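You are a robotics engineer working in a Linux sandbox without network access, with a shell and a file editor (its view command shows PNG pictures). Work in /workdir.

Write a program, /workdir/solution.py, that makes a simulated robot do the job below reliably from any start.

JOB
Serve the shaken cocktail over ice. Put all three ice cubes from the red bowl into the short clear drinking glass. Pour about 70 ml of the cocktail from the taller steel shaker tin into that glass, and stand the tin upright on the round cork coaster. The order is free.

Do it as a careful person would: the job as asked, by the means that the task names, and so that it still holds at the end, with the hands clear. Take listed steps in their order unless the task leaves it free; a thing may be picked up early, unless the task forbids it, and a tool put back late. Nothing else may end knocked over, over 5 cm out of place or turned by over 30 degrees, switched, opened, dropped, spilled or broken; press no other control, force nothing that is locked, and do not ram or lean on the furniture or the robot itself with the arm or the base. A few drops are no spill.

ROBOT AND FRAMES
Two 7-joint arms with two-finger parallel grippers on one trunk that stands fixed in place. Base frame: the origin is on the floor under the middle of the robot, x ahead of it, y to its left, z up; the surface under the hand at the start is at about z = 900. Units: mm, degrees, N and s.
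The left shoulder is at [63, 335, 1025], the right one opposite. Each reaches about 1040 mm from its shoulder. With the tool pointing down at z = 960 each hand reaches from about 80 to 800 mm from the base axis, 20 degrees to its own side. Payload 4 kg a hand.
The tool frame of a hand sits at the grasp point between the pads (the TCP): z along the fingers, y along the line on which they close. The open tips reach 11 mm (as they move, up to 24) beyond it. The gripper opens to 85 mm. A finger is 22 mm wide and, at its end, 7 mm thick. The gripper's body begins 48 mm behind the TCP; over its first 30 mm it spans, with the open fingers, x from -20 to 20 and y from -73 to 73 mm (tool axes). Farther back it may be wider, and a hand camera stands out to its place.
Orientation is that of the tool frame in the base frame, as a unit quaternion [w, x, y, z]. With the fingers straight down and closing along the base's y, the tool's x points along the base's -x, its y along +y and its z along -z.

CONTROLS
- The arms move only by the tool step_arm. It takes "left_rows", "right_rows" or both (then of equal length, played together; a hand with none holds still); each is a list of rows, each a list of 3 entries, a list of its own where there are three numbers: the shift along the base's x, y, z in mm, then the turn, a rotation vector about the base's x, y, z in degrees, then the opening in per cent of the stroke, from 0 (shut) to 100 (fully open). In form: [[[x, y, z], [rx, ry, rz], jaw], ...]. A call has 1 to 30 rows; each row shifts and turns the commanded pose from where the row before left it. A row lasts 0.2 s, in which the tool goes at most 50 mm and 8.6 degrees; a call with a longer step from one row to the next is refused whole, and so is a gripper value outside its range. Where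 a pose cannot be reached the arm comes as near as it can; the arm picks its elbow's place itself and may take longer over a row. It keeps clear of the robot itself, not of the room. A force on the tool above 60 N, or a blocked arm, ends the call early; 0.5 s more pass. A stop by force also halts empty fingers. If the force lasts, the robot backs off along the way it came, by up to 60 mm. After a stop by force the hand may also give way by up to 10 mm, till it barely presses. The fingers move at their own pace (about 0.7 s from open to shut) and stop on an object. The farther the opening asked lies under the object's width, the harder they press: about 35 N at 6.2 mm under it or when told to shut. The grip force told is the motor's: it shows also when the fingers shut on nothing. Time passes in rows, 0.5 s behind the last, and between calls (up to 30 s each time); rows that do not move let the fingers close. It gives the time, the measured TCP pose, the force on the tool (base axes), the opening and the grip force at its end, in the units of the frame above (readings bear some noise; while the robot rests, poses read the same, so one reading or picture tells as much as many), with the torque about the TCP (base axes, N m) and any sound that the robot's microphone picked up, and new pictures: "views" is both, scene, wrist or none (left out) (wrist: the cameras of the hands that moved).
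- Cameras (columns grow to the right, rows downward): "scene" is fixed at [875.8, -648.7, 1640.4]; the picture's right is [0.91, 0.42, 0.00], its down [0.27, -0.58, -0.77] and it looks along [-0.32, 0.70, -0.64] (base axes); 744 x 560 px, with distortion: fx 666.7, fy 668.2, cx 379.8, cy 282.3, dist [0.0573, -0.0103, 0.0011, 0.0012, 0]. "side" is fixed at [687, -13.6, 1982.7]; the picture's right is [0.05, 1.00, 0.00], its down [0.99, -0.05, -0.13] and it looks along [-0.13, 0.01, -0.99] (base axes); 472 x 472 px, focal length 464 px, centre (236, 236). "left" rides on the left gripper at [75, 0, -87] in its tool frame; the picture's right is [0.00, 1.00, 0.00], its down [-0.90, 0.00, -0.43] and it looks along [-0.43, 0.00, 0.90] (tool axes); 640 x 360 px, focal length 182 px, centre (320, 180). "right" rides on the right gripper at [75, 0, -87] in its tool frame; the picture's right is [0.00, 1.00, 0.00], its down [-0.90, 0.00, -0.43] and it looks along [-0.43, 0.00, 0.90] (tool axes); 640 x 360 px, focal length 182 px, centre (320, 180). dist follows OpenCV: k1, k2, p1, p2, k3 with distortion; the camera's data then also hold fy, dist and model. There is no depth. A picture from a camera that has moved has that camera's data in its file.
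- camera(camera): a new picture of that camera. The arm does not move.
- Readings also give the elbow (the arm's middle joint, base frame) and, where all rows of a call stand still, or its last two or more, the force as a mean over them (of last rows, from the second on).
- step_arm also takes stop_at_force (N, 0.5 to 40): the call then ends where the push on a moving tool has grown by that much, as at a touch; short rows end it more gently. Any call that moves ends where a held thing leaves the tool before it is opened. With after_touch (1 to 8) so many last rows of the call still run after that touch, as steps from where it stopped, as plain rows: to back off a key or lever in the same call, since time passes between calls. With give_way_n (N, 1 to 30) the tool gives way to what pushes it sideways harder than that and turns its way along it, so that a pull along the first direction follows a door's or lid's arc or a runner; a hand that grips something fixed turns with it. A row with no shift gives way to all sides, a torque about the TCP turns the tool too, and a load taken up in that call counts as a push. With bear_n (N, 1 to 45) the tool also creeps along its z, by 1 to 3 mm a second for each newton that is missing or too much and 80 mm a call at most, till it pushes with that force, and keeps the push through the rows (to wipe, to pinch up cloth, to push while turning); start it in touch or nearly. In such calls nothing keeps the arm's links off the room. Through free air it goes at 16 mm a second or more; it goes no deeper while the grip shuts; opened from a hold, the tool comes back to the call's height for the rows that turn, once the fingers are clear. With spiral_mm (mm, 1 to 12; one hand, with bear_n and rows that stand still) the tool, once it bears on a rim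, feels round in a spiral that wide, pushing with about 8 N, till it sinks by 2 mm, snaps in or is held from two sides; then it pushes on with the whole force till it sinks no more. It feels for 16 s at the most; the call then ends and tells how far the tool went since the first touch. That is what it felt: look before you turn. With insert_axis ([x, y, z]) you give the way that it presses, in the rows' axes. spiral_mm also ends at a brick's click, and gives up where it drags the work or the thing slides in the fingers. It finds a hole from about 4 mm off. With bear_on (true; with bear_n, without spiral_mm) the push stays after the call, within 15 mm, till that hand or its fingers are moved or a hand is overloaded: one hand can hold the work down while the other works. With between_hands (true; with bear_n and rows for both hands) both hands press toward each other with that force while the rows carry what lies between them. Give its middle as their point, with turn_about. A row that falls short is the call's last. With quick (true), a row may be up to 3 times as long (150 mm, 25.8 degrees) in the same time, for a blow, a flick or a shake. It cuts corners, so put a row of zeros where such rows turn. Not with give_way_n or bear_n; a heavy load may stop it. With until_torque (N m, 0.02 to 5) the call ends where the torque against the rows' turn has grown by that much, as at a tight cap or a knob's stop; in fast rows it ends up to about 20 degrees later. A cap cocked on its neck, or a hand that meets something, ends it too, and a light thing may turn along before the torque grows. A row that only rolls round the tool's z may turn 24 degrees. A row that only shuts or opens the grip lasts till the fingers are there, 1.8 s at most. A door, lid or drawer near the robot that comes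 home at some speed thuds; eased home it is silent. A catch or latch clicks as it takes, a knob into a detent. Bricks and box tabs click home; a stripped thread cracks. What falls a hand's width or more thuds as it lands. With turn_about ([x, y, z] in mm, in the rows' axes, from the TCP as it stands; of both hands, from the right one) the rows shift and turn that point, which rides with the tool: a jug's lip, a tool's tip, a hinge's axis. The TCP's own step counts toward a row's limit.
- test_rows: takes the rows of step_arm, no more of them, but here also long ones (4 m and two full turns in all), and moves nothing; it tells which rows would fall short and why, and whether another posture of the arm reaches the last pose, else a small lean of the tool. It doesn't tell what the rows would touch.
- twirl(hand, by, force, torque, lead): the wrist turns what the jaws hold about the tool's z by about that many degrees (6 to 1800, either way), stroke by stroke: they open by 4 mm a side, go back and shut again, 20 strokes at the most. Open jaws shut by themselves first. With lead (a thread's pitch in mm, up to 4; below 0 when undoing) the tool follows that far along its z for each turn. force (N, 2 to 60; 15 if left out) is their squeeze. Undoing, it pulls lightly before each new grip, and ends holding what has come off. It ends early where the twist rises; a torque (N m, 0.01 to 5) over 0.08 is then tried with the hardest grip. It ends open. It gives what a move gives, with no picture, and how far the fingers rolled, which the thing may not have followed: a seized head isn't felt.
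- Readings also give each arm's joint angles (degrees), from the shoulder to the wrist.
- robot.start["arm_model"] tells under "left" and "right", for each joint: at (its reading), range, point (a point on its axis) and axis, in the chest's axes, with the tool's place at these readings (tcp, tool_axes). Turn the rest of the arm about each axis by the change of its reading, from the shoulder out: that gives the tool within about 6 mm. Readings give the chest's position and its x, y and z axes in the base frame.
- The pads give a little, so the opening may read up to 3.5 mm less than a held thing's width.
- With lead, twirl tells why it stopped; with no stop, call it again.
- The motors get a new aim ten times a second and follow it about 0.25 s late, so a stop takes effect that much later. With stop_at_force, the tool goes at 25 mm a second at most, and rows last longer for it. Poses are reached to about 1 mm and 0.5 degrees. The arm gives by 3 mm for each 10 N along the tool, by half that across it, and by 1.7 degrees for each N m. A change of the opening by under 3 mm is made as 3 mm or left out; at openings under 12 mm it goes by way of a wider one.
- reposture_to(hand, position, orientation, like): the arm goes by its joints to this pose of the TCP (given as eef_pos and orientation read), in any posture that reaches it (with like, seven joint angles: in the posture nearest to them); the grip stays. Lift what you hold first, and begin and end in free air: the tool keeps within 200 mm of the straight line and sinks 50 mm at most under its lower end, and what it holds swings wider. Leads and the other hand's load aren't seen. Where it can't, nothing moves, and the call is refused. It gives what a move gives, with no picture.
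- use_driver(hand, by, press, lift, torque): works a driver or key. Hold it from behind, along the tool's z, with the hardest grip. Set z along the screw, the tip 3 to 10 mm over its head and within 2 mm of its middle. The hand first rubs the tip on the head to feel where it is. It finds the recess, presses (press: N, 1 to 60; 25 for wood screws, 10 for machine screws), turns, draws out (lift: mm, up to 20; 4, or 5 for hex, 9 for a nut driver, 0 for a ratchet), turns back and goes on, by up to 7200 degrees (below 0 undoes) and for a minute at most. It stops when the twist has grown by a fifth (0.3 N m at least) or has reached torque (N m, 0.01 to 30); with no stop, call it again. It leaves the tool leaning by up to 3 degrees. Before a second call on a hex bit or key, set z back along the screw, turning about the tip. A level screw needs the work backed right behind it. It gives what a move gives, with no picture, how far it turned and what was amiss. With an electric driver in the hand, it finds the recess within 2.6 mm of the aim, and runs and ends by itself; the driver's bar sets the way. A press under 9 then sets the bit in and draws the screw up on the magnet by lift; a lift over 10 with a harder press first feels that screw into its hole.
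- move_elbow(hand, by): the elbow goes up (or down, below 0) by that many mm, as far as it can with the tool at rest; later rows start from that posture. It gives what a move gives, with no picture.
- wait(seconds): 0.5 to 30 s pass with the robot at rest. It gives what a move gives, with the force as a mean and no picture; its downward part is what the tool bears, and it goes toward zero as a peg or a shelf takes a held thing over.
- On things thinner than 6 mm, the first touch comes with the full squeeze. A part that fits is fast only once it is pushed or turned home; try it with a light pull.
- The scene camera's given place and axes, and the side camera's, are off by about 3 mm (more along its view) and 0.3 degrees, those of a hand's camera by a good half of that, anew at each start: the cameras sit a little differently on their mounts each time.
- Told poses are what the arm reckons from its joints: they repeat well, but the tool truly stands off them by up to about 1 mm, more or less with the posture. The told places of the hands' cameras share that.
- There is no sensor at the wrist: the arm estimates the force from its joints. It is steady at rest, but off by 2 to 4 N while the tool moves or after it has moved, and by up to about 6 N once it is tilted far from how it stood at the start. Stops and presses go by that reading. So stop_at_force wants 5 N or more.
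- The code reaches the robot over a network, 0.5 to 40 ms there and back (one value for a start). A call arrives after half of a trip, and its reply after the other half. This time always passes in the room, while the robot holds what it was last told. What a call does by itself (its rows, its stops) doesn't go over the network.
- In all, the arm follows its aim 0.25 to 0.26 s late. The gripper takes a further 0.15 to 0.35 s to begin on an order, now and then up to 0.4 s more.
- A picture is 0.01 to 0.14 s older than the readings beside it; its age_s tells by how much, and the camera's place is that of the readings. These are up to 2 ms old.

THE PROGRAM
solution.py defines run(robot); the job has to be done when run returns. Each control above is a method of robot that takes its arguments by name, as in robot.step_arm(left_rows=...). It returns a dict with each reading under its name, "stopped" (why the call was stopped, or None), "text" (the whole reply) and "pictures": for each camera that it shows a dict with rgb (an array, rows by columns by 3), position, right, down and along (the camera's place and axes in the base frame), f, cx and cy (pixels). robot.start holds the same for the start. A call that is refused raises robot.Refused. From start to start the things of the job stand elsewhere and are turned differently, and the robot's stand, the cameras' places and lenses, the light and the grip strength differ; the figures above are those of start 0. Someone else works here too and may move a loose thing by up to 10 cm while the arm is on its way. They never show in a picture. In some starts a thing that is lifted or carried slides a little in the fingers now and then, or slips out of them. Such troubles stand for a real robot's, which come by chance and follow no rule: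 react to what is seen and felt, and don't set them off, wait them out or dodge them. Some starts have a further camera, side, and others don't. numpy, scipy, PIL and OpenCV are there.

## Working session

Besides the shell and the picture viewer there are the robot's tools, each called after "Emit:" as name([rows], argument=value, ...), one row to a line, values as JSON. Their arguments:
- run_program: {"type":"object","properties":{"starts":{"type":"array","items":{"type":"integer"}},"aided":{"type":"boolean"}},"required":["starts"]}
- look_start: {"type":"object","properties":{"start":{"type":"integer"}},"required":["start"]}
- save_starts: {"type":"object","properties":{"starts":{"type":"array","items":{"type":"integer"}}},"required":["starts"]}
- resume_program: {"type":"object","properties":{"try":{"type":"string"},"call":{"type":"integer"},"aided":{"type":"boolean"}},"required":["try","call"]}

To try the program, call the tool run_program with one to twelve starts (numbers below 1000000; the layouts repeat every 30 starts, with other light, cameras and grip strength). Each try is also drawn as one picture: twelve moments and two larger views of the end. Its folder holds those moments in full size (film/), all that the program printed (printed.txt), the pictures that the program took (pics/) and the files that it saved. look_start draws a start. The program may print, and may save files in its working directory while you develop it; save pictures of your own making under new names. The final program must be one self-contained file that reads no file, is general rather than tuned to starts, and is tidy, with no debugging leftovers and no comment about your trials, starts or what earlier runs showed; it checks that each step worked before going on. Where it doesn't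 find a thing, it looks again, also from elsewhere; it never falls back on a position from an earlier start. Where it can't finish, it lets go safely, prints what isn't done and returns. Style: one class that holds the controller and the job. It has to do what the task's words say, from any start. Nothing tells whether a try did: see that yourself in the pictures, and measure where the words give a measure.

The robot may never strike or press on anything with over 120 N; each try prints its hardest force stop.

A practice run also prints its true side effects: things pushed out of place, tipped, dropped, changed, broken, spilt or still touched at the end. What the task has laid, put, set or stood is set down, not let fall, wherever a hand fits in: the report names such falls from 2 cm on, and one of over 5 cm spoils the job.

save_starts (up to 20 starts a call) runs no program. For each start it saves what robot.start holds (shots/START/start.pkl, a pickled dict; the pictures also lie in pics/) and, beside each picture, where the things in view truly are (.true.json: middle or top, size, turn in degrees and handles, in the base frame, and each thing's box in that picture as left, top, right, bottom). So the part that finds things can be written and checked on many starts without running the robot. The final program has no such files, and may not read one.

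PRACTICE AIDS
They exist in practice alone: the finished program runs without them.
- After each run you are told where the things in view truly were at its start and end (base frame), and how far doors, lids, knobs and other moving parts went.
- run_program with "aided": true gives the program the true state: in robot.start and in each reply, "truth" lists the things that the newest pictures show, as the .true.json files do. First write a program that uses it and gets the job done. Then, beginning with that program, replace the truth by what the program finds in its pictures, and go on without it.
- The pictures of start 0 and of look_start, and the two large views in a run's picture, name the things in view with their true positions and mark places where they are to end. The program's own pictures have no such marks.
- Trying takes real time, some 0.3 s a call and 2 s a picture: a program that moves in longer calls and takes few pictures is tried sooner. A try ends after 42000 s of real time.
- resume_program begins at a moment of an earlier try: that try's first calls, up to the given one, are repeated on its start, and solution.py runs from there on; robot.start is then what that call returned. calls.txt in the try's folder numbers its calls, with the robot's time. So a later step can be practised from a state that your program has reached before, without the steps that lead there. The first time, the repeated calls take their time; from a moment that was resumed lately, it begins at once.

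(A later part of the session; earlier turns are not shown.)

```bash
cd /workdir; sed -n 1,420p dev/main.py
```

```text
"""Serves the shaken cocktail over ice.

The left hand handles the tin. The right hand watches the pour with its camera and carries the ice.
Lengths are in mm and angles in degrees. A hand's pose is a 4 x 4 matrix whose x runs along the
fingers, y along their closing line and z toward the hand's camera.
"""
import itertools
from collections import namedtuple

import cv2
import numpy as np
from scipy.spatial.distance import cdist
from scipy.spatial.transform import Rotation

TABLE = 900.0
UP = np.array([0.0, 0.0, 1.0])
COUNTER = ((640, 0), (420, 640))  # middle and reach of the part that is searched

# The things of the job
PORTION, CUBES = 70.0, 3
TIN_HEIGHT, TIN_RADIUS, GRIP_HEIGHT, GRIP_PITCH = 178.0, 47.0, 100.0, 20.0
GLASS_RIM, BOWL_RIM, BOWL_FLOOR, COASTER_TOP = TABLE + 115, TABLE + 97, TABLE + 4, TABLE + 6
CUBE_WIDTH, CUBE_HEIGHT = 31.0, 24.0
UPRIGHT, LYING = (21, 13.5, 12.25), (26.5, 13.5, 10.0)  # a cube's top: its height, half its length and half its width
FAINT = 0.08  # under this score, what looks like a cube in the bowl may be a reflection
CARRY = GLASS_RIM + 35
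PASSAGES = {  # how far back and up the open hand is on its way to the tin; low down, the tin leaves the fingers more play
    "low": ((55, 130), (55, 60), (50, -22), (14, -22), (0, 0)),
    "level": ((55, 130), (45, 55), (25, 8), (12, 2), (0, 0)),
}
SHAPES = {"tin": (30, 47, 184), "glass": (29, 38, 115), "bowl": (55, 93, 97)}  # foot radius, top radius, height
RINGS = {  # round edges: radius, height, weight
    "tin": ((46.7, 178, 1.0),),
    "glass": ((33.7, 114.5, 0.5), (38.6, 114.5, 0.5), (27.5, 5, 0.4)),
    "bowl": ((83.5, 96.5, 0.8), (92.5, 96.5, 0.8)),
    "coaster": ((50, 5, 1.0),),
}

# The robot; balls are x, y, z and radius
TOOL_AXES = np.array([[0, 0, 1], [0, -1, 0], [1, 0, 0]], float)
UPPER_ARM, FOREARM, HAND_LENGTH = 420.0, 313.0, 310.0
ARM_REACH, DOWNWARD_REACH = 715.0, 660.0  # from the shoulder to the wrist, and on the counter to upright fingers
CAMERA = np.array([-87.0, 0.0, 75.0])
MAST = (-48, 0, 30, 2500)
OPEN_FINGER = np.array([(-3, 42, 0, 14), (-42, 60, 0, 15), (-63, 59, 0, 15), (-84, 57, 0, 15)], float)
SHUT_FINGER = np.array([(11, 0, 0, 13), (-27, 19, 0, 15), (-48, 33, 0, 15), (-68, 46, 0, 15)], float)
HAND_BALLS = np.array([(-85, 0, 0, 38), (-100, 0, -35, 24), (-95, 0, 72, 26), (-148, 0, 45, 32), (-120, 0, 0, 39), (-155, 0, 0, 42),
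                       (-190, 0, 0, 44), (-230, 0, 0, 44), (-270, 0, 0, 44), (-310, 0, 0, 50)], float)
TIN_BALLS = np.array([(0, 0, 20, 36), (0, 0, 65, 40), (0, 0, 110, 45), (0, 0, 155, 52)], float)
POSTURES = {"left": [60, 0, -10, 106, -110, -87, 70], "right": [15, -15, 0, 105, -10, 50, 15]}
LOOKOUTS = {  # place, heading, pitch; the first is where the hand rests
    "left": (((400, 200, 1260), 10, 40), ((430, 120, 1230), 25, 20), ((540, 170, 1300), -10, 35), ((500, 230, 1350), -25, 40)),
    "right": (((450, -200, 1220), 25, 45), ((450, -200, 1220), 25, 45), ((640, -230, 1230), 50, 45), ((540, -330, 1260), 25, 55)),
}
STOWED = ((420, 400, 1360), 20, 40)  # the left hand, out of the right arm's way

Choice = namedtuple("Choice", "score room route label")


# Geometry

def frame(at, heading=0.0, pitch=0.0, roll=0.0, point=(0, 0, 0)):
    """The pose that puts its own `point` on `at`; x runs along the heading, pitched down, rolled about the heading."""
    pose = np.eye(4)
    pose[:3, :3] = Rotation.from_euler("ZXY", [heading, roll, pitch], degrees=True).as_matrix()
    pose[:3, 3] = np.asarray(at, float) - pose[:3, :3] @ point
    return pose


TIN_GRIP = frame((-7, 0, GRIP_HEIGHT), pitch=GRIP_PITCH)  # the left hand's pose in the tin's frame


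def carried(pose, points):
    return np.asarray(points) @ pose[:3, :3].T + pose[:3, 3]


def moved(pose, shift):
    pose = pose.copy()
    pose[:3, 3] += shift
    return pose


def raised(pose, height):
    return moved(pose, max(height - pose[2, 3], 0) * UP)


def ahead(heading):
    return np.array([np.cos(np.radians(heading)), np.sin(np.radians(heading)), 0.0])


def unit(vectors):
    return vectors / np.linalg.norm(vectors, axis=-1, keepdims=True)


def apart(points, place):
    """Distance on the counter's plane."""
    return np.linalg.norm(np.asarray(points)[..., :2] - place[:2], axis=-1)


def gap(start, end):
    """Shift and rotation vector from one pose to another."""
    return end[:3, 3] - start[:3, 3], Rotation.from_matrix(end[:3, :3] @ start[:3, :3].T).as_rotvec(degrees=True)


def between(route, stride=40.0, turn=12.0):
    """Evenly spaced poses along a route of poses, without the first."""
    poses = []
    for start, end in zip(route, route[1:]):
        shift, twist = gap(start, end)
        count = int(np.ceil(max(np.linalg.norm(shift) / stride, np.linalg.norm(twist) / turn, 1e-3)))
        part = np.arange(1, count + 1)[:, None] / count
        leg = np.tile(np.eye(4), (count, 1, 1))
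        leg[:, :3, :3] = Rotation.from_rotvec(part * twist, degrees=True).as_matrix() @ start[:3, :3]
        leg[:, :3, 3] = start[:3, 3] + part * shift
        poses.append(leg)
    return np.concatenate(poses)


def grid(middle, reach, step, z=TABLE):
    xs, ys = (m + step * np.arange(-int(r / step), int(r / step) + 1) for m, r in zip(middle, np.broadcast_to(reach, 2)))
    return np.stack(np.broadcast_arrays(xs[:, None], ys[None], float(z)), -1)


def passage(grasp, heading, way):
    return [moved(grasp, up * UP - back * ahead(heading)) for back, up in PASSAGES[way]]


def outline(name):
    """Points round the foot and the top of a thing, in its own frame."""
    foot, top, height = SHAPES[name]
    return np.array([radius * ahead(angle) + z * UP for radius, z in ((foot, 0), (top, height)) for angle in range(0, 360, 15)])


def claw(opening):
    """Points in the hand's frame: where the finger ends sweep as they shut, and the outside of links and camera."""
    reach, side = np.interp(opening, [32, 46, 66, 85], [12.3, 10.8, 6.8, 0]), opening / 2
    ends = list(itertools.product((23, 11), np.linspace(CUBE_WIDTH / 2, side + 7, 4), (-11, 0, 11)))
    corners = np.array([(reach + 6, side + 7, 11), (reach - 26, side + 12, 11), (reach - 40, side + 32, 14), (1.15 * reach - 87, 68, 14), (-100, 60, 20)])
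    links = [(x, y, way * z) for x, y, z in np.linspace(corners[:-1], corners[1:], 5).reshape(-1, 3) for way in (1, -1)]
    camera = [(x, y, z) for x, z in ((-74, 88), (-84, 58), (-100, 98)) for y in (0, 22)]
    return [np.vstack([points, np.multiply(points, (1, -1, 1))]) for points in (ends, links + camera)]


def crowding(rooms):
    """The cost of having only so many mm of room."""
    return 30 * np.exp(-np.maximum(rooms, -200) / 15).sum()


def bowl_radius(z):
    """The bowl's inner radius at a height."""
    return 46 + 38 * np.sqrt(1 - np.clip((BOWL_RIM - z) / (BOWL_RIM - BOWL_FLOOR), 0, 1) ** 2)


def glass_radius(depth):
    """The glass's inner radius at a depth under its rim."""
    return 28 + 0.068 * (106 - depth)


def glass_volume(depth):
    """Millilitres in the glass when the drink stands this far under the rim."""
    return np.interp(depth, (50, 80, 106), (160, 56.5, 0))


# Pictures

def prepare(picture):
    """A view: the picture with its tones, its edges and a mask of what is not hidden.

    An edge is a complex number, its strength from 0 to 1 and twice the angle of its normal.
    """
    view = dict(picture)
    light = cv2.GaussianBlur(np.log(view["rgb"].astype(np.float32) + 12), (0, 0), 0.6)
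    red, green, blue = light.transpose(2, 0, 1)
    view["tones"] = tones = np.dstack([light.mean(2), 2 * (red - blue), 3 * green - 1.5 * (red + blue)])
    slope = (cv2.Scharr(tones, cv2.CV_32F, 1, 0) + 1j * cv2.Scharr(tones, cv2.CV_32F, 0, 1)) / 32
    power = (np.abs(slope) ** 2).sum(2)
    edges = (slope ** 2).sum(2) / (power + max(0.02 ** 2, 2.5 ** 2 * np.median(power)))
    view["edges"] = np.dstack([edges.real, edges.imag]).astype(np.float32)
    view["clear"] = np.ones(power.shape, np.float32)
    return view


def project(view, points):
    """Pixel places of points, and whether they lie in the picture."""
    rays = (points - view["position"]) @ np.array([view["right"], view["down"], view["along"]]).T
    depth = np.maximum(rays[..., 2], 1.0)
    x, y = rays[..., 0] / depth, rays[..., 1] / depth
    inside = (rays[..., 2] > 20) & (x * x + y * y < 6)
    if "dist" in view:
        k1, k2, p1, p2, k3 = view["dist"]
        r2 = np.minimum(x * x + y * y, 1.5)
        bulge = 1 + r2 * (k1 + r2 * (k2 + r2 * k3))
        x, y = x * bulge + 2 * p1 * x * y + p2 * (r2 + 2 * x * x), y * bulge + p1 * (r2 + 2 * y * y) + 2 * p2 * x * y
    u, v = view["f"] * x + view["cx"] - 0.5, view.get("fy", view["f"]) * y + view["cy"] - 0.5
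    rows, columns = view["clear"].shape
    return u.astype(np.float32), v.astype(np.float32), inside & (u > 1) & (u < columns - 2) & (v > 1) & (v < rows - 2)


def sample(view, image, points):
    """An image's values at a grid of points, and how clearly the view shows these points."""
    u, v, inside = project(view, points)
    return cv2.remap(image, u, v, cv2.INTER_LINEAR), inside * cv2.remap(view["clear"], u, v, cv2.INTER_LINEAR)


def hide(view, *bodies):
    """The view with the parts that these bodies, each given by points, cover left out of all searches."""
    clear = view["clear"].copy()
    for points in bodies:
        u, v, _ = project(view, points)
        hull = cv2.convexHull(np.clip(np.c_[u, v], -3000, 3000).round().astype(np.int32))
        cv2.fillConvexPoly(clear, hull, 0)
        cv2.polylines(clear, [hull], True, 0, 4)
    return dict(view, clear=clear)


def edges_on(view, plane):
    """The view's edges laid on a level plane, and how clearly it shows the plane."""
    u, v, _ = project(view, plane)
    edges, seen = sample(view, view["edges"], plane)
    edges = edges @ np.array([1, 1j], np.complex64)
    half = np.sqrt(edges)
    normal = sum(way * (half.real * du + half.imag * dv) for way, du, dv in zip((1, 1j), np.gradient(u), np.gradient(v)))
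    return seen * np.abs(edges) * normal ** 2 / (np.abs(normal) ** 2 + 1e-12), seen


def spots(reach, step):
    steps = np.arange(-int(reach / step) - 1, int(reach / step) + 2)
    return step * (steps[:, None] + 1j * steps + 1e-6)


def match(image, kernel):
    parts = (np.real, np.imag) if np.iscomplexobj(kernel) else (np.real,)
    return sum(cv2.filter2D(part(image).astype(np.float32), -1, part(kernel).astype(np.float32), borderType=cv2.BORDER_CONSTANT) for part in parts)


def disc_mean(image, seen, inner, outer, step):
    """The mean of what is seen of an image between two radii round each place."""
    radius = np.abs(spots(outer, step))
    disc = (radius >= inner) & (radius <= outer)
    return match(image * seen, disc) / np.maximum(match(seen, disc), 0.08 * disc.sum())


def ring_score(view, plane, radius, blur):
    step = plane[1, 0, 0] - plane[0, 0, 0]
    around = spots(radius + 2.5 * blur, step)
    band = np.exp(-0.5 * ((np.abs(around) - radius) / blur) ** 2)
    edges, seen = edges_on(view, plane)
    return match(edges, band * unit(around[..., None])[..., 0] ** 2) / np.maximum(match(seen, band), 0.7 * band.sum())


def wood(view):
    """The pixels that have about the counter's colour, in shade or glare."""
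    hsv = cv2.cvtColor(cv2.GaussianBlur(view["rgb"].astype(np.float32) / 255, (0, 0), 1.0), cv2.COLOR_RGB2HSV)
    colours, seen = sample(view, hsv, grid((700, 0), (250, 350), 10))
    colours = colours[(seen > 0) & (colours[..., 1] > 0.2) & (colours[..., 2] > 0.25)]
    if len(colours) < 20:
        return np.zeros_like(view["clear"])
    usual_hue, usual_tint, usual_value = np.median(colours, 0)
    hue, tint, value = hsv.transpose(2, 0, 1)
    glare = np.clip((value - 0.85) / 0.1, 0, 1)
    return ((hue > usual_hue - 10) & (hue < usual_hue + 22 + 12 * glare) & (tint > (0.5 - 0.3 * glare) * usual_tint)
            & (value > 0.3 * usual_value)).astype(np.float32)


def cork_score(view, plane):
    """Cork is speckled evenly, and is no darker than the counter round it."""
    step, edges = plane[1, 0, 0] - plane[0, 0, 0], view["edges"]
    speckle = cv2.GaussianBlur(np.linalg.norm(edges, axis=2), (0, 0), 2) - np.linalg.norm(cv2.GaussianBlur(edges, (0, 0), 2), axis=2)
    speckle, seen = sample(view, np.sqrt(np.maximum(wood(view) * speckle, 0)), plane)
    light = sample(view, view["tones"][..., 0], plane)[0]
    mean, square, lit = (disc_mean(image, seen, 0, 43, step) for image in (speckle, speckle ** 2, light))
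    beside, lit_beside = (disc_mean(image, seen, 58, 72, step) for image in (speckle, light))
    return mean - np.sqrt(np.maximum(square - mean ** 2, 0)) - 0.7 * beside + np.minimum(lit - lit_beside, 0.05)


def evidence(view, name, plane):
    """How much each place of a plane looks like the foot of this thing."""
    blur = 0.8 + 0.5 * (plane[1, 0, 0] - plane[0, 0, 0])
    score = np.maximum(sum(weight * ring_score(view, plane + height * UP, radius, blur) for radius, height, weight in RINGS[name]), 0)
    if name == "coaster":
        return 2 * np.sqrt(score * np.maximum(cork_score(view, plane + 6 * UP), 0))
    return score


def peak(scores, plane):
    return scores.max(), plane[np.unravel_index(scores.argmax(), scores.shape)][:2]


def find(views, name):
    """The place on which views from all round agree, or None where no place stands out."""
    plane, total = grid(*COUNTER, 2.0), 0
    for view in views:
        scores = evidence(view, name, plane)
        slack = 11 if view["f"] > 300 else 5  # the fixed cameras' places are known less well
        total = total + 0.7 * cv2.dilate(scores, cv2.getStructuringElement(cv2.MORPH_ELLIPSE, (slack, slack))) + 0.3 * scores
    best, place = peak(total, plane)
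    return place if best > 1.25 * total[apart(plane, place) > 40].max() else None


def sight(views, name, near, foot=TABLE):
    """Where close views show a thing that was last at `near`, or None."""
    plane = grid(near, 225 if name == "bowl" else 195, 1.0, foot)
    scores = np.mean([evidence(view, name, plane) for view in views], 0)
    distance = apart(plane, near)
    best, place = peak((scores + 0.1 * (distance < 14)) * (distance < 125), plane)
    return place if best > 0.38 else None


def same_cork(before, view, place):
    """Whether what a view shows of the coaster has the speckles of an earlier view from the same spot."""
    plane, grains = grid(place, 46, 1.5, COASTER_TOP), []
    for light in (before["tones"][..., 0], view["tones"][..., 0]):
        grain, seen = sample(view, np.tanh((light - cv2.GaussianBlur(light, (0, 0), 1.5)) / 0.02), plane)
        grains.append(grain[(seen > 0.9) & (apart(plane, place) < 46)])
    return len(grains[0]) < 200 or np.corrcoef(grains)[0, 1] > 0.35


def bareness(view, plane):
    """How much of the air above each place, at a tall bottle's height, lets the counter show through."""
    counter = wood(view)
    shown, seen = np.array([sample(view, counter, plane + height * UP) for height in range(90, 211, 20)]).transpose(1, 0, 2, 3)
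    return np.where(seen.mean(0) > 0.7, (shown * seen).sum(0) / np.maximum(seen.sum(0), 1), np.nan)


def clutter(views, plane):
    """How busy, or unlike the counter, each place looks from nearly all sides that show it."""
    busy = []
    for view in views:
        image = cv2.GaussianBlur(np.maximum(np.linalg.norm(view["edges"], axis=2) ** 2, 1 - wood(view)), (0, 0), 1.5)
        values, seen = sample(view, image, plane + 35 * UP)
        busy.append(np.where(seen > 0, cv2.GaussianBlur(values, (0, 0), 2), np.inf))
    least, second = np.sort(busy, axis=0)[:2]
    return np.nan_to_num((least + second) / 2, posinf=0)


def tin_slip(view, tin):
    """How the held tin's rim differs from where the pose `tin` has it, as a pose in the tin's frame, or None."""
    angles, best = np.linspace(0, 2 * np.pi, 49), np.zeros(4)
    x, y, z = 46.7 * np.cos(angles), 46.7 * np.sin(angles), TIN_HEIGHT - GRIP_HEIGHT
    for blur, spans in ((6, ((12, 2), (2, 2), (20, 1), (14, 2))), (2, ((2, 0.5), (1.5, 0.5), (2, 0.25), (2, 0.5)))):
        tries = best + np.array(list(itertools.product(*(np.arange(-span, span + 1e-6, step) for span, step in spans))))
        forward, aside, up, pitch = tries.T[..., None]
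        cos, sin = np.cos(np.radians(pitch)), np.sin(np.radians(pitch))
        rims = carried(tin, np.stack([forward + x * cos + z * sin, aside + y, GRIP_HEIGHT + up - x * sin + z * cos], -1))
        u, v, inside = project(view, rims)
        edges = cv2.remap(cv2.GaussianBlur(view["edges"], (0, 0), blur), u, v, cv2.INTER_LINEAR) @ np.array([1, 1j])
        along = np.diff(u) + 1j * np.diff(v)
        scores = -(inside[:, 1:] * edges[:, 1:] * np.conj(along / (np.abs(along) + 1e-6)) ** 2).real.mean(1)
        best = tries[scores.argmax()]
    if scores.max() < 0.25:
        return None
    return frame((best[0], 0, GRIP_HEIGHT + best[2]), pitch=best[3], point=(0, 0, GRIP_HEIGHT))


def glass_rim(view, near):
    plane = grid(near, 52, 0.5, GLASS_RIM - 0.5)
    scores = sum(ring_score(view, plane, radius, 1.2) for radius, _, _ in RINGS["glass"][:2])
    return peak(scores * (apart(plane, near) < 9), plane)[1]


def drink_level(view, place, most):
    """Millilitres in the glass, up to `most`, from where its far wall turns yellow; 0 where it doesn't."""
    depths, band = np.arange(50, 110, 0.5), 8
    angles = np.arctan2(*(place - view["position"][:2])[::-1]) + np.radians(np.linspace(-55, 55, 45))
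    radii = glass_radius(depths)[:, None]
    wall = np.stack(np.broadcast_arrays(place[0] + radii * np.cos(angles), place[1] + radii * np.sin(angles), GLASS_RIM - 1.5 - depths[:, None]), -1)
    tones = sample(view, view["tones"], wall)[0]
    yellow = tones[..., 2] / np.maximum(tones[..., 1], 0.5)
    lines = np.arange(band, len(depths) - band + 1)
    steps = np.array([np.median(yellow[line:line + band].mean(0) - yellow[line - band:line].mean(0)) for line in lines])
    volumes = glass_volume(depths[lines] - 0.25)
    steps[volumes > most] = 0
    return volumes[steps.argmax()] if steps.max() > 0.06 else 0.0


def find_cubes(views, middle, reach, count, floor, top=UPRIGHT):
    """The likeliest cubes (x, y, yaw, score) round a place; a cube's top is a blank patch with four straight edges."""
    height, *sizes = top
    plane = grid(middle, reach + 26, 1.0, floor + height)
    edges = [edges_on(view, plane)[0] for view in views]
    lines, busy = np.mean(edges, 0), np.mean(np.abs(edges), 0)
    yaws, scores = np.arange(0, 180, 7.5), []
    for yaw in yaws:
        sides = []
        for side in range(4):
            way = np.exp(1j * np.radians(yaw + 90 * side))
            around, out, along = spots(22, 1.0) / way, sizes[side % 2], sizes[1 - side % 2]
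            band = np.exp(-0.5 * (around.real - out) ** 2) * np.clip(along - 1.5 - np.abs(around.imag), 0, 1)
            sides.append(match(lines, band / band.sum() * way ** 2))
        patch = np.maximum(np.abs(around.real), np.abs(around.imag)) < sizes[1] - 4.25
        scores.append(0.75 * np.mean(sides, 0) + 0.25 * np.min(sides, 0) - 0.5 * match(busy, patch / patch.sum()))
    scores, yaws, cubes = np.where(apart(plane, middle) < reach, np.max(scores, 0), -1), yaws[np.argmax(scores, 0)], []
    for _ in range(count):
        score, place = peak(scores, plane)
        cubes.append(np.array([*place, yaws.flat[scores.argmax()], score]))
        scores[apart(plane, place) < 22] = -1
    return cubes


def change(before, view):
    """How much each pixel differs between two views from one place, in units of their grain."""
    difference = np.linalg.norm(cv2.GaussianBlur(view["tones"] - before["tones"], (0, 0), 0.8), axis=2)
    texture = np.linalg.norm(before["tones"] - cv2.GaussianBlur(before["tones"], (0, 0), 2), axis=2)
    return np.minimum(difference / (np.median(difference) + 0.4 * cv2.GaussianBlur(texture, (0, 0), 2)), 8)


def novelty(befores, views, plane, bodies):
    """How strongly several cameras agree that something of a cube's size has come to lie at each place, beside the bodies."""
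    step, changes = plane[1, 0, 0] - plane[0, 0, 0], []
    for before, view in zip(befores, views):
        changed, seen = sample(hide(view, *bodies), change(before, view), plane)
        blob = disc_mean(changed, seen, 0, 16, step) - disc_mean(changed, seen, 34, 50, step)
        changes.append(np.sqrt(np.maximum(blob, 0)))
    return np.sum(changes, 0) - 0.7 * np.max(changes, 0)


def glass_change(befores, views, place):
    """How much the inside of the glass has changed, by the two cameras that show it best."""
    inside = np.concatenate([grid(place, 20, 2.0, TABLE + height) for height in range(30, 80, 10)])
    changes = [np.multiply(*sample(view, change(before, view), inside)).mean() for before, view in zip(befores, views)]
```

```bash
cd /workdir; sed -n 420,790p dev/main.py
```

```text
    changes = [np.multiply(*sample(view, change(before, view), inside)).mean() for before, view in zip(befores, views)]
    return np.mean(sorted(changes)[-2:])


class Bartender:
    def __init__(self, robot):
        self.robot = robot
        self.readings = dict(robot.start)
        self.opening = {"left": 85.0, "right": 85.0}
        self.shoulder = {hand: np.add(robot.start["chest position"], robot.start["arm_model"][hand]["point"][1]) for hand in self.opening}
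        self.places = {}
        self.unseen = False  # whether the last close look missed its thing
        self.counter = grid(*COUNTER, 5.0)
        self.bare = np.full(self.counter.shape[:2], np.nan)
        self.tall = np.zeros((0, 2))
        self.low = np.zeros((0, 4))
        self.tin_foot = TABLE
        self.spare_place = None
        self.doubted = None  # where the coaster lay when it last seemed to have moved under the tin
        self.grip = None  # the left hand's pose in the frame of the tin that it holds
        self.poured, self.served, self.on_coaster = 0.0, 0, False

    # The job

    def work(self):
        try:
            self.survey()
            self.repeat(self.take_tin, "take the tin")
            self.repeat(self.pour, "pour")
            if self.coaster_is_in_the_way():
                self.park_tin()
                self.rest("left")
                self.serve_ice()
                self.repeat(self.put_on_coaster, "stand the tin on the coaster")
            else:
                self.repeat(self.put_on_coaster, "stand the tin on the coaster")
                self.serve_ice()
        except (RuntimeError, self.robot.Refused) as trouble:
            print(f"Stopped: {trouble}")
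            self.let_go()
        if abs(self.poured - PORTION) > 10:
            print(f"Not done: the glass holds about {self.poured:.0f} ml instead of {PORTION:.0f}")
        if self.served < CUBES:
            print(f"Not done: only {self.served} of {CUBES} ice cubes were put into the glass")
        if not self.on_coaster:
            print("Not done: the tin isn't on the coaster")

    @staticmethod
    def repeat(step, purpose):
        if not any(step() for _ in range(7)):
            raise RuntimeError(f"couldn't {purpose}")

    def let_go(self):
        """Stands a held tin back on the counter and takes both hands clear."""
        steps = [lambda: self.rest("right"), lambda: self.rest("left")]
        if self.grip is not None:
            steps.insert(1, self.park_tin)
        if self.holds_cube():
            steps.insert(0, self.return_cube)
        for step in steps:
            try:
                step()
            except (RuntimeError, self.robot.Refused) as trouble:
                print(f"While letting go: {trouble}")

    # Looking

    def look(self, *cameras):
        present = [camera for camera in cameras if camera in self.robot.start["pictures"]]
        return [prepare(self.robot.camera(camera=camera)["pictures"][camera]) for camera in present]

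    def survey(self):
        views = [prepare(picture) for picture in self.robot.start["pictures"].values()]
        for hand in ("right", "left"):
            self.repeat(lambda: self.unfold(hand), f"bring the {hand} arm into its posture")
        views += self.look("left", "right")
        for name in RINGS:
            place = find(views, name)
            if place is None:
                self.search(name)
            else:
                self.places[name] = place
        self.map_tall_things(views)

    def search(self, name):
        """Looks for a thing anew, from one lookout after another."""
        views, stowed = [], apart(self.pose("left")[:, 3], STOWED[0]) < 20
        for hand in ("right",) if stowed else ("right", "left"):
            self.rest(hand)
        hands = ("right",) if stowed or self.grip is not None else ("left", "right")
        for turn in (1, 2, 3):
            for hand in hands:
                self.move(hand, frame(*LOOKOUTS[hand][turn]))
            views += self.look(*hands, *(("scene", "side") if turn == 1 else ()))
            place = find(views, name)
            if place is not None:
                self.places[name] = place
                return
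        raise RuntimeError(f"the {name} wasn't found")

    def confirm(self, name, views, within=7):
        """Updates a thing's place from close views; tells whether it is still where it was."""
        was = self.places[name]
        place = sight(views, name, was, self.tin_foot if name == "tin" else TABLE)
        self.unseen = place is None
        if place is not None:
            self.places[name] = place
        return place is not None and apart(place, was) < within

    def has_left(self, name, views):
        """Whether views that show only part of a thing have it clearly somewhere else."""
        place = sight(views, name, self.places[name])
        if place is None or apart(place, self.places[name]) < 15:
            return False
        self.places[name], self.unseen = place, False
        return True

    def start_over(self, name, *routes):
        """Backs the hands off a thing that has moved, and searches for it if it is out of sight."""
        for hand, *route in routes:
            self.travel(hand, *route)
        if self.unseen:
            self.search(name)
        return False

    def bodies(self):
        """The outlines of the tin, the glass and the bowl."""
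        return [carried(self.tin_pose(), outline("tin")), *(outline(name) + [*self.places[name], TABLE] for name in ("glass", "bowl"))]

    def map_tall_things(self, views):
        """Tall things stand where no view so far has seen the counter through the air."""
        for view in views:
            self.bare = np.fmax(self.bare, bareness(hide(view, self.bodies()[0]), self.counter))
        tall = (self.bare < 0.6) & (self.counter[..., 0] > 400)
        for name, (_, radius, _) in SHAPES.items():
            self.bare[apart(self.counter, self.places[name]) < radius + 25] = 1
        tall = cv2.morphologyEx((tall & (self.bare < 0.6)).astype(np.uint8), cv2.MORPH_OPEN, np.ones((3, 3), np.uint8))
        border = tall > cv2.erode(tall, np.ones((3, 3), np.uint8))
        border &= np.min([apart(self.counter, place) for place in self.places.values()], 0) < 450
        self.tall = self.counter[border][::3, :2]

    # Moving

    def note(self, reply):
        self.readings.update(reply)
        return reply

    def pose(self, hand):
        w, x, y, z = self.readings[f"{hand}_orientation"]
        pose = np.eye(4)
        pose[:3, :3] = Rotation.from_quat([x, y, z, w]).as_matrix() @ TOOL_AXES
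        pose[:3, 3] = self.readings[f"{hand}_eef_pos"]
        return pose

    def rows(self, hand, poses):
        jaw = min(100.0, self.opening[hand] / 0.85)
        return [[part.tolist() for part in gap(*pair)] + [jaw] for pair in zip([self.pose(hand), *poses], poses)]

    def move(self, hand, *route, speed=150.0, turn=35.0, **options):
        """Follows the route; returns why it didn't get to its end, or None."""
        rows = self.rows(hand, between([self.pose(hand), *route], speed / 5, turn / 5))
        for first in range(0, len(rows), 30):
            reply = self.note(self.robot.step_arm(**{f"{hand}_rows": rows[first:first + 30]}, **options))
            if reply["stopped"]:
                return reply["stopped"]
        shift, twist = gap(self.pose(hand), route[-1])
        return "it fell short" if np.linalg.norm(shift) > 8 or np.linalg.norm(twist) > 4 else None

    def travel(self, hand, *route, **options):
        why = self.move(hand, *route, **options)
        if why:
            raise RuntimeError(f"the {hand} hand didn't get through: {why}")

    def set_fingers(self, hand, opening):
        """Gives the width that the fingers reach."""
        self.opening[hand] = opening
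        self.note(self.robot.step_arm(**{f"{hand}_rows": self.rows(hand, [self.pose(hand)] * 3)}))
        return self.readings[f"{hand}_grip_width"]

    def wait(self, seconds):
        self.note(self.robot.wait(seconds=seconds))

    def reposture(self, hand, pose):
        x, y, z, w = Rotation.from_matrix(pose[:3, :3] @ TOOL_AXES).as_quat()
        self.note(self.robot.reposture_to(hand=hand, position=pose[:3, 3].tolist(), orientation=[w, x, y, z], like=POSTURES[hand]))

    def unfold(self, hand):
        """Takes an arm into its working posture; where it finds no way there, shifts it a little for the next try."""
        try:
            self.reposture(hand, frame(*LOOKOUTS[hand][1]))
            return True
        except self.robot.Refused:
            self.move(hand, moved(self.pose(hand), (0, 22 if hand == "left" else -22, 12)))
            return False

    def lifted(self, hand, height):
        """The hand's pose raised to a height, and drawn toward the shoulder as far as the arm's length asks."""
        pose = raised(self.pose(hand), height)
        wrist = carried(pose, (-HAND_LENGTH, 0, 0)) - self.shoulder[hand]
        beyond = np.hypot(*wrist[:2]) - np.sqrt(max(ARM_REACH ** 2 - wrist[2] ** 2, 0))
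        return moved(pose, -max(beyond, 0) * unit(wrist * (1, 1, 0)))

    def rest(self, hand):
        place, heading, pitch = LOOKOUTS[hand][0]
        self.move(hand, self.lifted(hand, 1230 if hand == "left" else 1130))
        self.travel(hand, frame(place, heading, GRIP_PITCH if hand == "left" and self.grip is not None else pitch))

    # Choosing routes

    def limb(self, hand, poses):
        """Balls that cover the arm and its load at these poses, and how far its joints are from their limits, in mm."""
        fingers, shoulder = poses[:, :3, 0], self.shoulder[hand]
        wrist = poses[:, :3, 3] - HAND_LENGTH * fingers
        span = np.linalg.norm(wrist - shoulder, axis=1, keepdims=True)
        out = (wrist - shoulder) / span
        across = unit(np.cross(UP, out))
        along = (UPPER_ARM ** 2 - FOREARM ** 2 + span ** 2) / (2 * span)
        elbow = shoulder + along * out + np.sqrt(np.maximum(UPPER_ARM ** 2 - along ** 2, 0)) * np.cross(out, across)
        forearm = unit(wrist - elbow)
        bend = np.degrees(np.arccos(np.clip((forearm * fingers).sum(1), -1, 1)))
        cocked = (np.cross(forearm, across) * fingers).sum(1) * (1 if hand == "left" else -1)
        unflipped = np.degrees(np.arcsin(np.clip(np.hypot((across * fingers).sum(1), np.maximum(cocked, 0)), 0, 1)))
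        ease = np.min([span[:, 0] - 250, 722 - span[:, 0], 4 * (114 - bend), 4 * (unflipped - 8)])
        spread = 1.0 if hand == "left" else max(self.opening[hand], CUBE_WIDTH) / 85
        finger = SHUT_FINGER + spread * (OPEN_FINGER - SHUT_FINGER)
        balls = np.vstack([HAND_BALLS, finger, finger * (1, -1, 1, 1)])
        if hand == "left" and self.grip is not None:
            balls = np.vstack([balls, np.c_[carried(np.linalg.inv(self.grip), TIN_BALLS[:, :3]), TIN_BALLS[:, 3]]])
        centres = np.einsum("nij,kj->nki", poses[:, :3, :3], balls[:, :3]) + poses[:, None, :3, 3]
        centres = np.concatenate([centres, wrist[:, None] + np.linspace(0.2, 1, 5)[:, None] * (elbow - wrist)[:, None]], 1)
        radii = np.broadcast_to(np.r_[balls[:, 3], [52] * 5], centres.shape[:2])
        return np.dstack([centres, radii]).reshape(-1, 4), ease

    def swept(self, hand, *route):
        """Balls that cover the arm from where it is, along a route."""
        return self.limb(hand, between([self.pose(hand), self.pose(hand), *route], 80, 25))[0]

    def leeway(self, hand, route, posts, others):
        """The room in mm that a route leaves to the joints' limits, to each post, to tall things and to other balls."""
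        balls, ease = self.limb(hand, between(route))
        count = len(posts) + 1
        posts = np.array([MAST, *posts, *((x, y, 10, TABLE + 340) for x, y in self.tall)])
        beside = np.linalg.norm(balls[:, None, :2] - posts[:, :2], axis=2) - posts[:, 2]
        above = balls[:, None, 2] - posts[:, 3]
        clear = np.hypot(np.maximum(beside, 0), np.maximum(above, 0)) + np.minimum(np.maximum(beside, above), 0)
        clear = (clear - balls[:, 3:]).min(0)
        rooms = [ease + 20, *clear[:count], clear[count:].min(initial=500)]
        if len(others):
            rooms.append((cdist(balls[:, :3], others[:, :3]) - others[:, 3] - balls[:, 3:]).min())
        return np.array(rooms)

    def rank(self, hand, options, avoid, others=(), start=None):
        """Sorts (route, merit, label) options by their merit and the room that they leave, the best first."""
        posts = [(*self.places[name], SHAPES[name][1], TABLE + SHAPES[name][2]) for name in avoid]
        start = self.pose(hand) if start is None else start
        ranked = []
        for route, merit, label in options:
            rooms = self.leeway(hand, [start, *route], posts, others)
            ranked.append(Choice(merit - crowding(rooms), rooms.min(), route, label))
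        return sorted(ranked, key=lambda choice: -choice.score)

    # Taking the tin

    def grasp_route(self, heading, way):
        return passage(frame([*self.places["tin"], self.tin_foot], heading) @ TIN_GRIP, heading, way)

    def take_tin(self):
        options = ((self.grasp_route(heading, way), 8 * (way == "low") - 0.05 * abs(heading - 35), (heading, way))
                   for heading, way in itertools.product(range(-60, 95, 5), PASSAGES))
        plan = self.rank("left", options, ["glass", "bowl"])[0]
        for pose in plan.route[:2]:
            self.travel("left", pose)
            if not self.confirm("tin", self.look("left")):
                return self.start_over("tin", ("left", plan.route[0]))
        route = self.grasp_route(*plan.label)
        self.travel("left", *route[1:3])
        stopped = self.move("left", *route[3:], speed=60)
        slip = None
        if not stopped and 74 < self.set_fingers("left", 0) < 84:
            slip = tin_slip(self.look("left")[0], self.pose("left") @ np.linalg.inv(TIN_GRIP))
        if slip is None:
            self.set_fingers("left", 85)
            self.travel("left", *route[3::-1], speed=80)
            return False
        self.grip, self.on_coaster = np.linalg.inv(slip) @ TIN_GRIP, False
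        if self.spare_place is None:
            self.spare_place = self.places["tin"]
        self.travel("left", moved(route[-1], (CARRY - self.tin_foot) * UP), speed=100)
        self.check_grip()
        return True

    def tin_pose(self):
        return frame([*self.places["tin"], self.tin_foot]) if self.grip is None else self.pose("left") @ np.linalg.inv(self.grip)

    def check_grip(self):
        """Follows the tin where it has slid in the fingers."""
        if self.readings["left_grip_width"] < 50:
            self.grip = None
            raise RuntimeError("the tin slipped out of the fingers")
        slip = tin_slip(self.look("left")[0], self.tin_pose())
        if slip is not None:
            self.grip = np.linalg.inv(slip) @ self.grip

    # Pouring

    def pour_pose(self, heading, tilt):
        lift = np.interp(tilt, [0, 45, 66, 78], [CARRY + TIN_HEIGHT - GLASS_RIM, 55, 19, 13])
        short = np.interp(tilt, [0, 45, 66], [30, 25, 18])
        lip = np.array([*self.places["glass"], GLASS_RIM + lift]) + short * ahead(heading + 90)
        return frame(lip, heading, roll=tilt, point=(0, -TIN_RADIUS, TIN_HEIGHT)) @ self.grip

    def gauge_options(self):
        """Poses from which the right hand's camera sees the glass's rim and, as level as may be, its far wall."""
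        glass = self.places["glass"]
        for heading, pitch, back, height in itertools.product(range(0, 125, 10), (25, 35, 45, 55), (95, 125), (1022, 1055)):
            watch = frame(np.array([*glass, height]) - back * ahead(heading), heading, pitch)
            eye = carried(watch, CAMERA)
            level, rim = np.array([*glass, TABLE + 34]) - eye, np.array([*glass, GLASS_RIM]) + 38 * ahead(heading) - eye
            if np.degrees(np.arctan2(-rim[2], np.hypot(*rim[:2]))) > pitch - 14:
                yield [raised(watch, 1150), watch], 6000 * np.hypot(*level[:2]) / (level @ level), (heading, pitch, back, height)

    def plan_pour(self):
        pours = (([self.pour_pose(heading, tilt) for tilt in (0, 45, 66, 86)], -0.05 * abs(heading), heading) for heading in range(-60, 95, 5))
        plans = [(pour, self.rank("right", self.gauge_options(), ["bowl", "glass"], self.swept("left", *pour.route))[0])
                 for pour in self.rank("left", pours, ["bowl"])[:5]]
        return max(plans, key=lambda plan: plan[0].score + plan[1].score)

    def pour(self):
        for stage in (1, 2):
            pour, watch = self.plan_pour()
            heading, away = pour.label, ("right", watch.route[0])
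            self.travel("right", *watch.route[:stage])
            views = self.look("right")
            self.map_tall_things(views)
            if not self.confirm("glass", views):
                return self.start_over("glass", away)
        upright, leaning = self.pour_pose(heading, 0), self.pour_pose(heading, 45)
        self.travel("left", upright, speed=120, turn=25)
        try:
            self.travel("left", leaning, speed=80, turn=20)
            self.check_grip()
            done = self.confirm("glass", self.look("right")) and self.fill(heading)
        finally:
            self.move("left", leaning, upright, speed=100, turn=25)
        if not done:
            return self.start_over("glass", away)
        self.travel(*away)
        return True

    def fill(self, heading):
        """Tilts the tin bit by bit till the glass holds its portion; ends early if the glass has moved."""
        self.travel("left", self.pour_pose(heading, 62), speed=40, turn=10)
        view, = self.look("right")
        if not self.confirm("glass", [view]):
            return False
        rim, tilt, width = glass_rim(view, self.places["glass"]), 68.0, self.readings["left_grip_width"]
        while tilt < 96 and self.poured < PORTION - 4:
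            self.travel("left", self.pour_pose(heading, tilt), speed=30, turn=4)
            self.wait(2.0)
            self.poured = drink_level(self.look("right")[0], rim, self.poured + 75) or self.poured
            if self.poured > PORTION - 25:  # the stream makes waves: near the end, stop it and read the calm level
                self.travel("left", self.pour_pose(heading, tilt - 8), speed=40, turn=15)
                self.poured = self.calm_level(rim) or self.poured
            if abs(self.readings["left_grip_width"] - width) > 0.6:
                width = self.readings["left_grip_width"]
                self.check_grip()
            tilt += np.clip((PORTION - self.poured) / 25, 0.2, 2.0)
        self.travel("left", self.pour_pose(heading, 66), speed=40, turn=15)
        return True

    def calm_level(self, rim):
```

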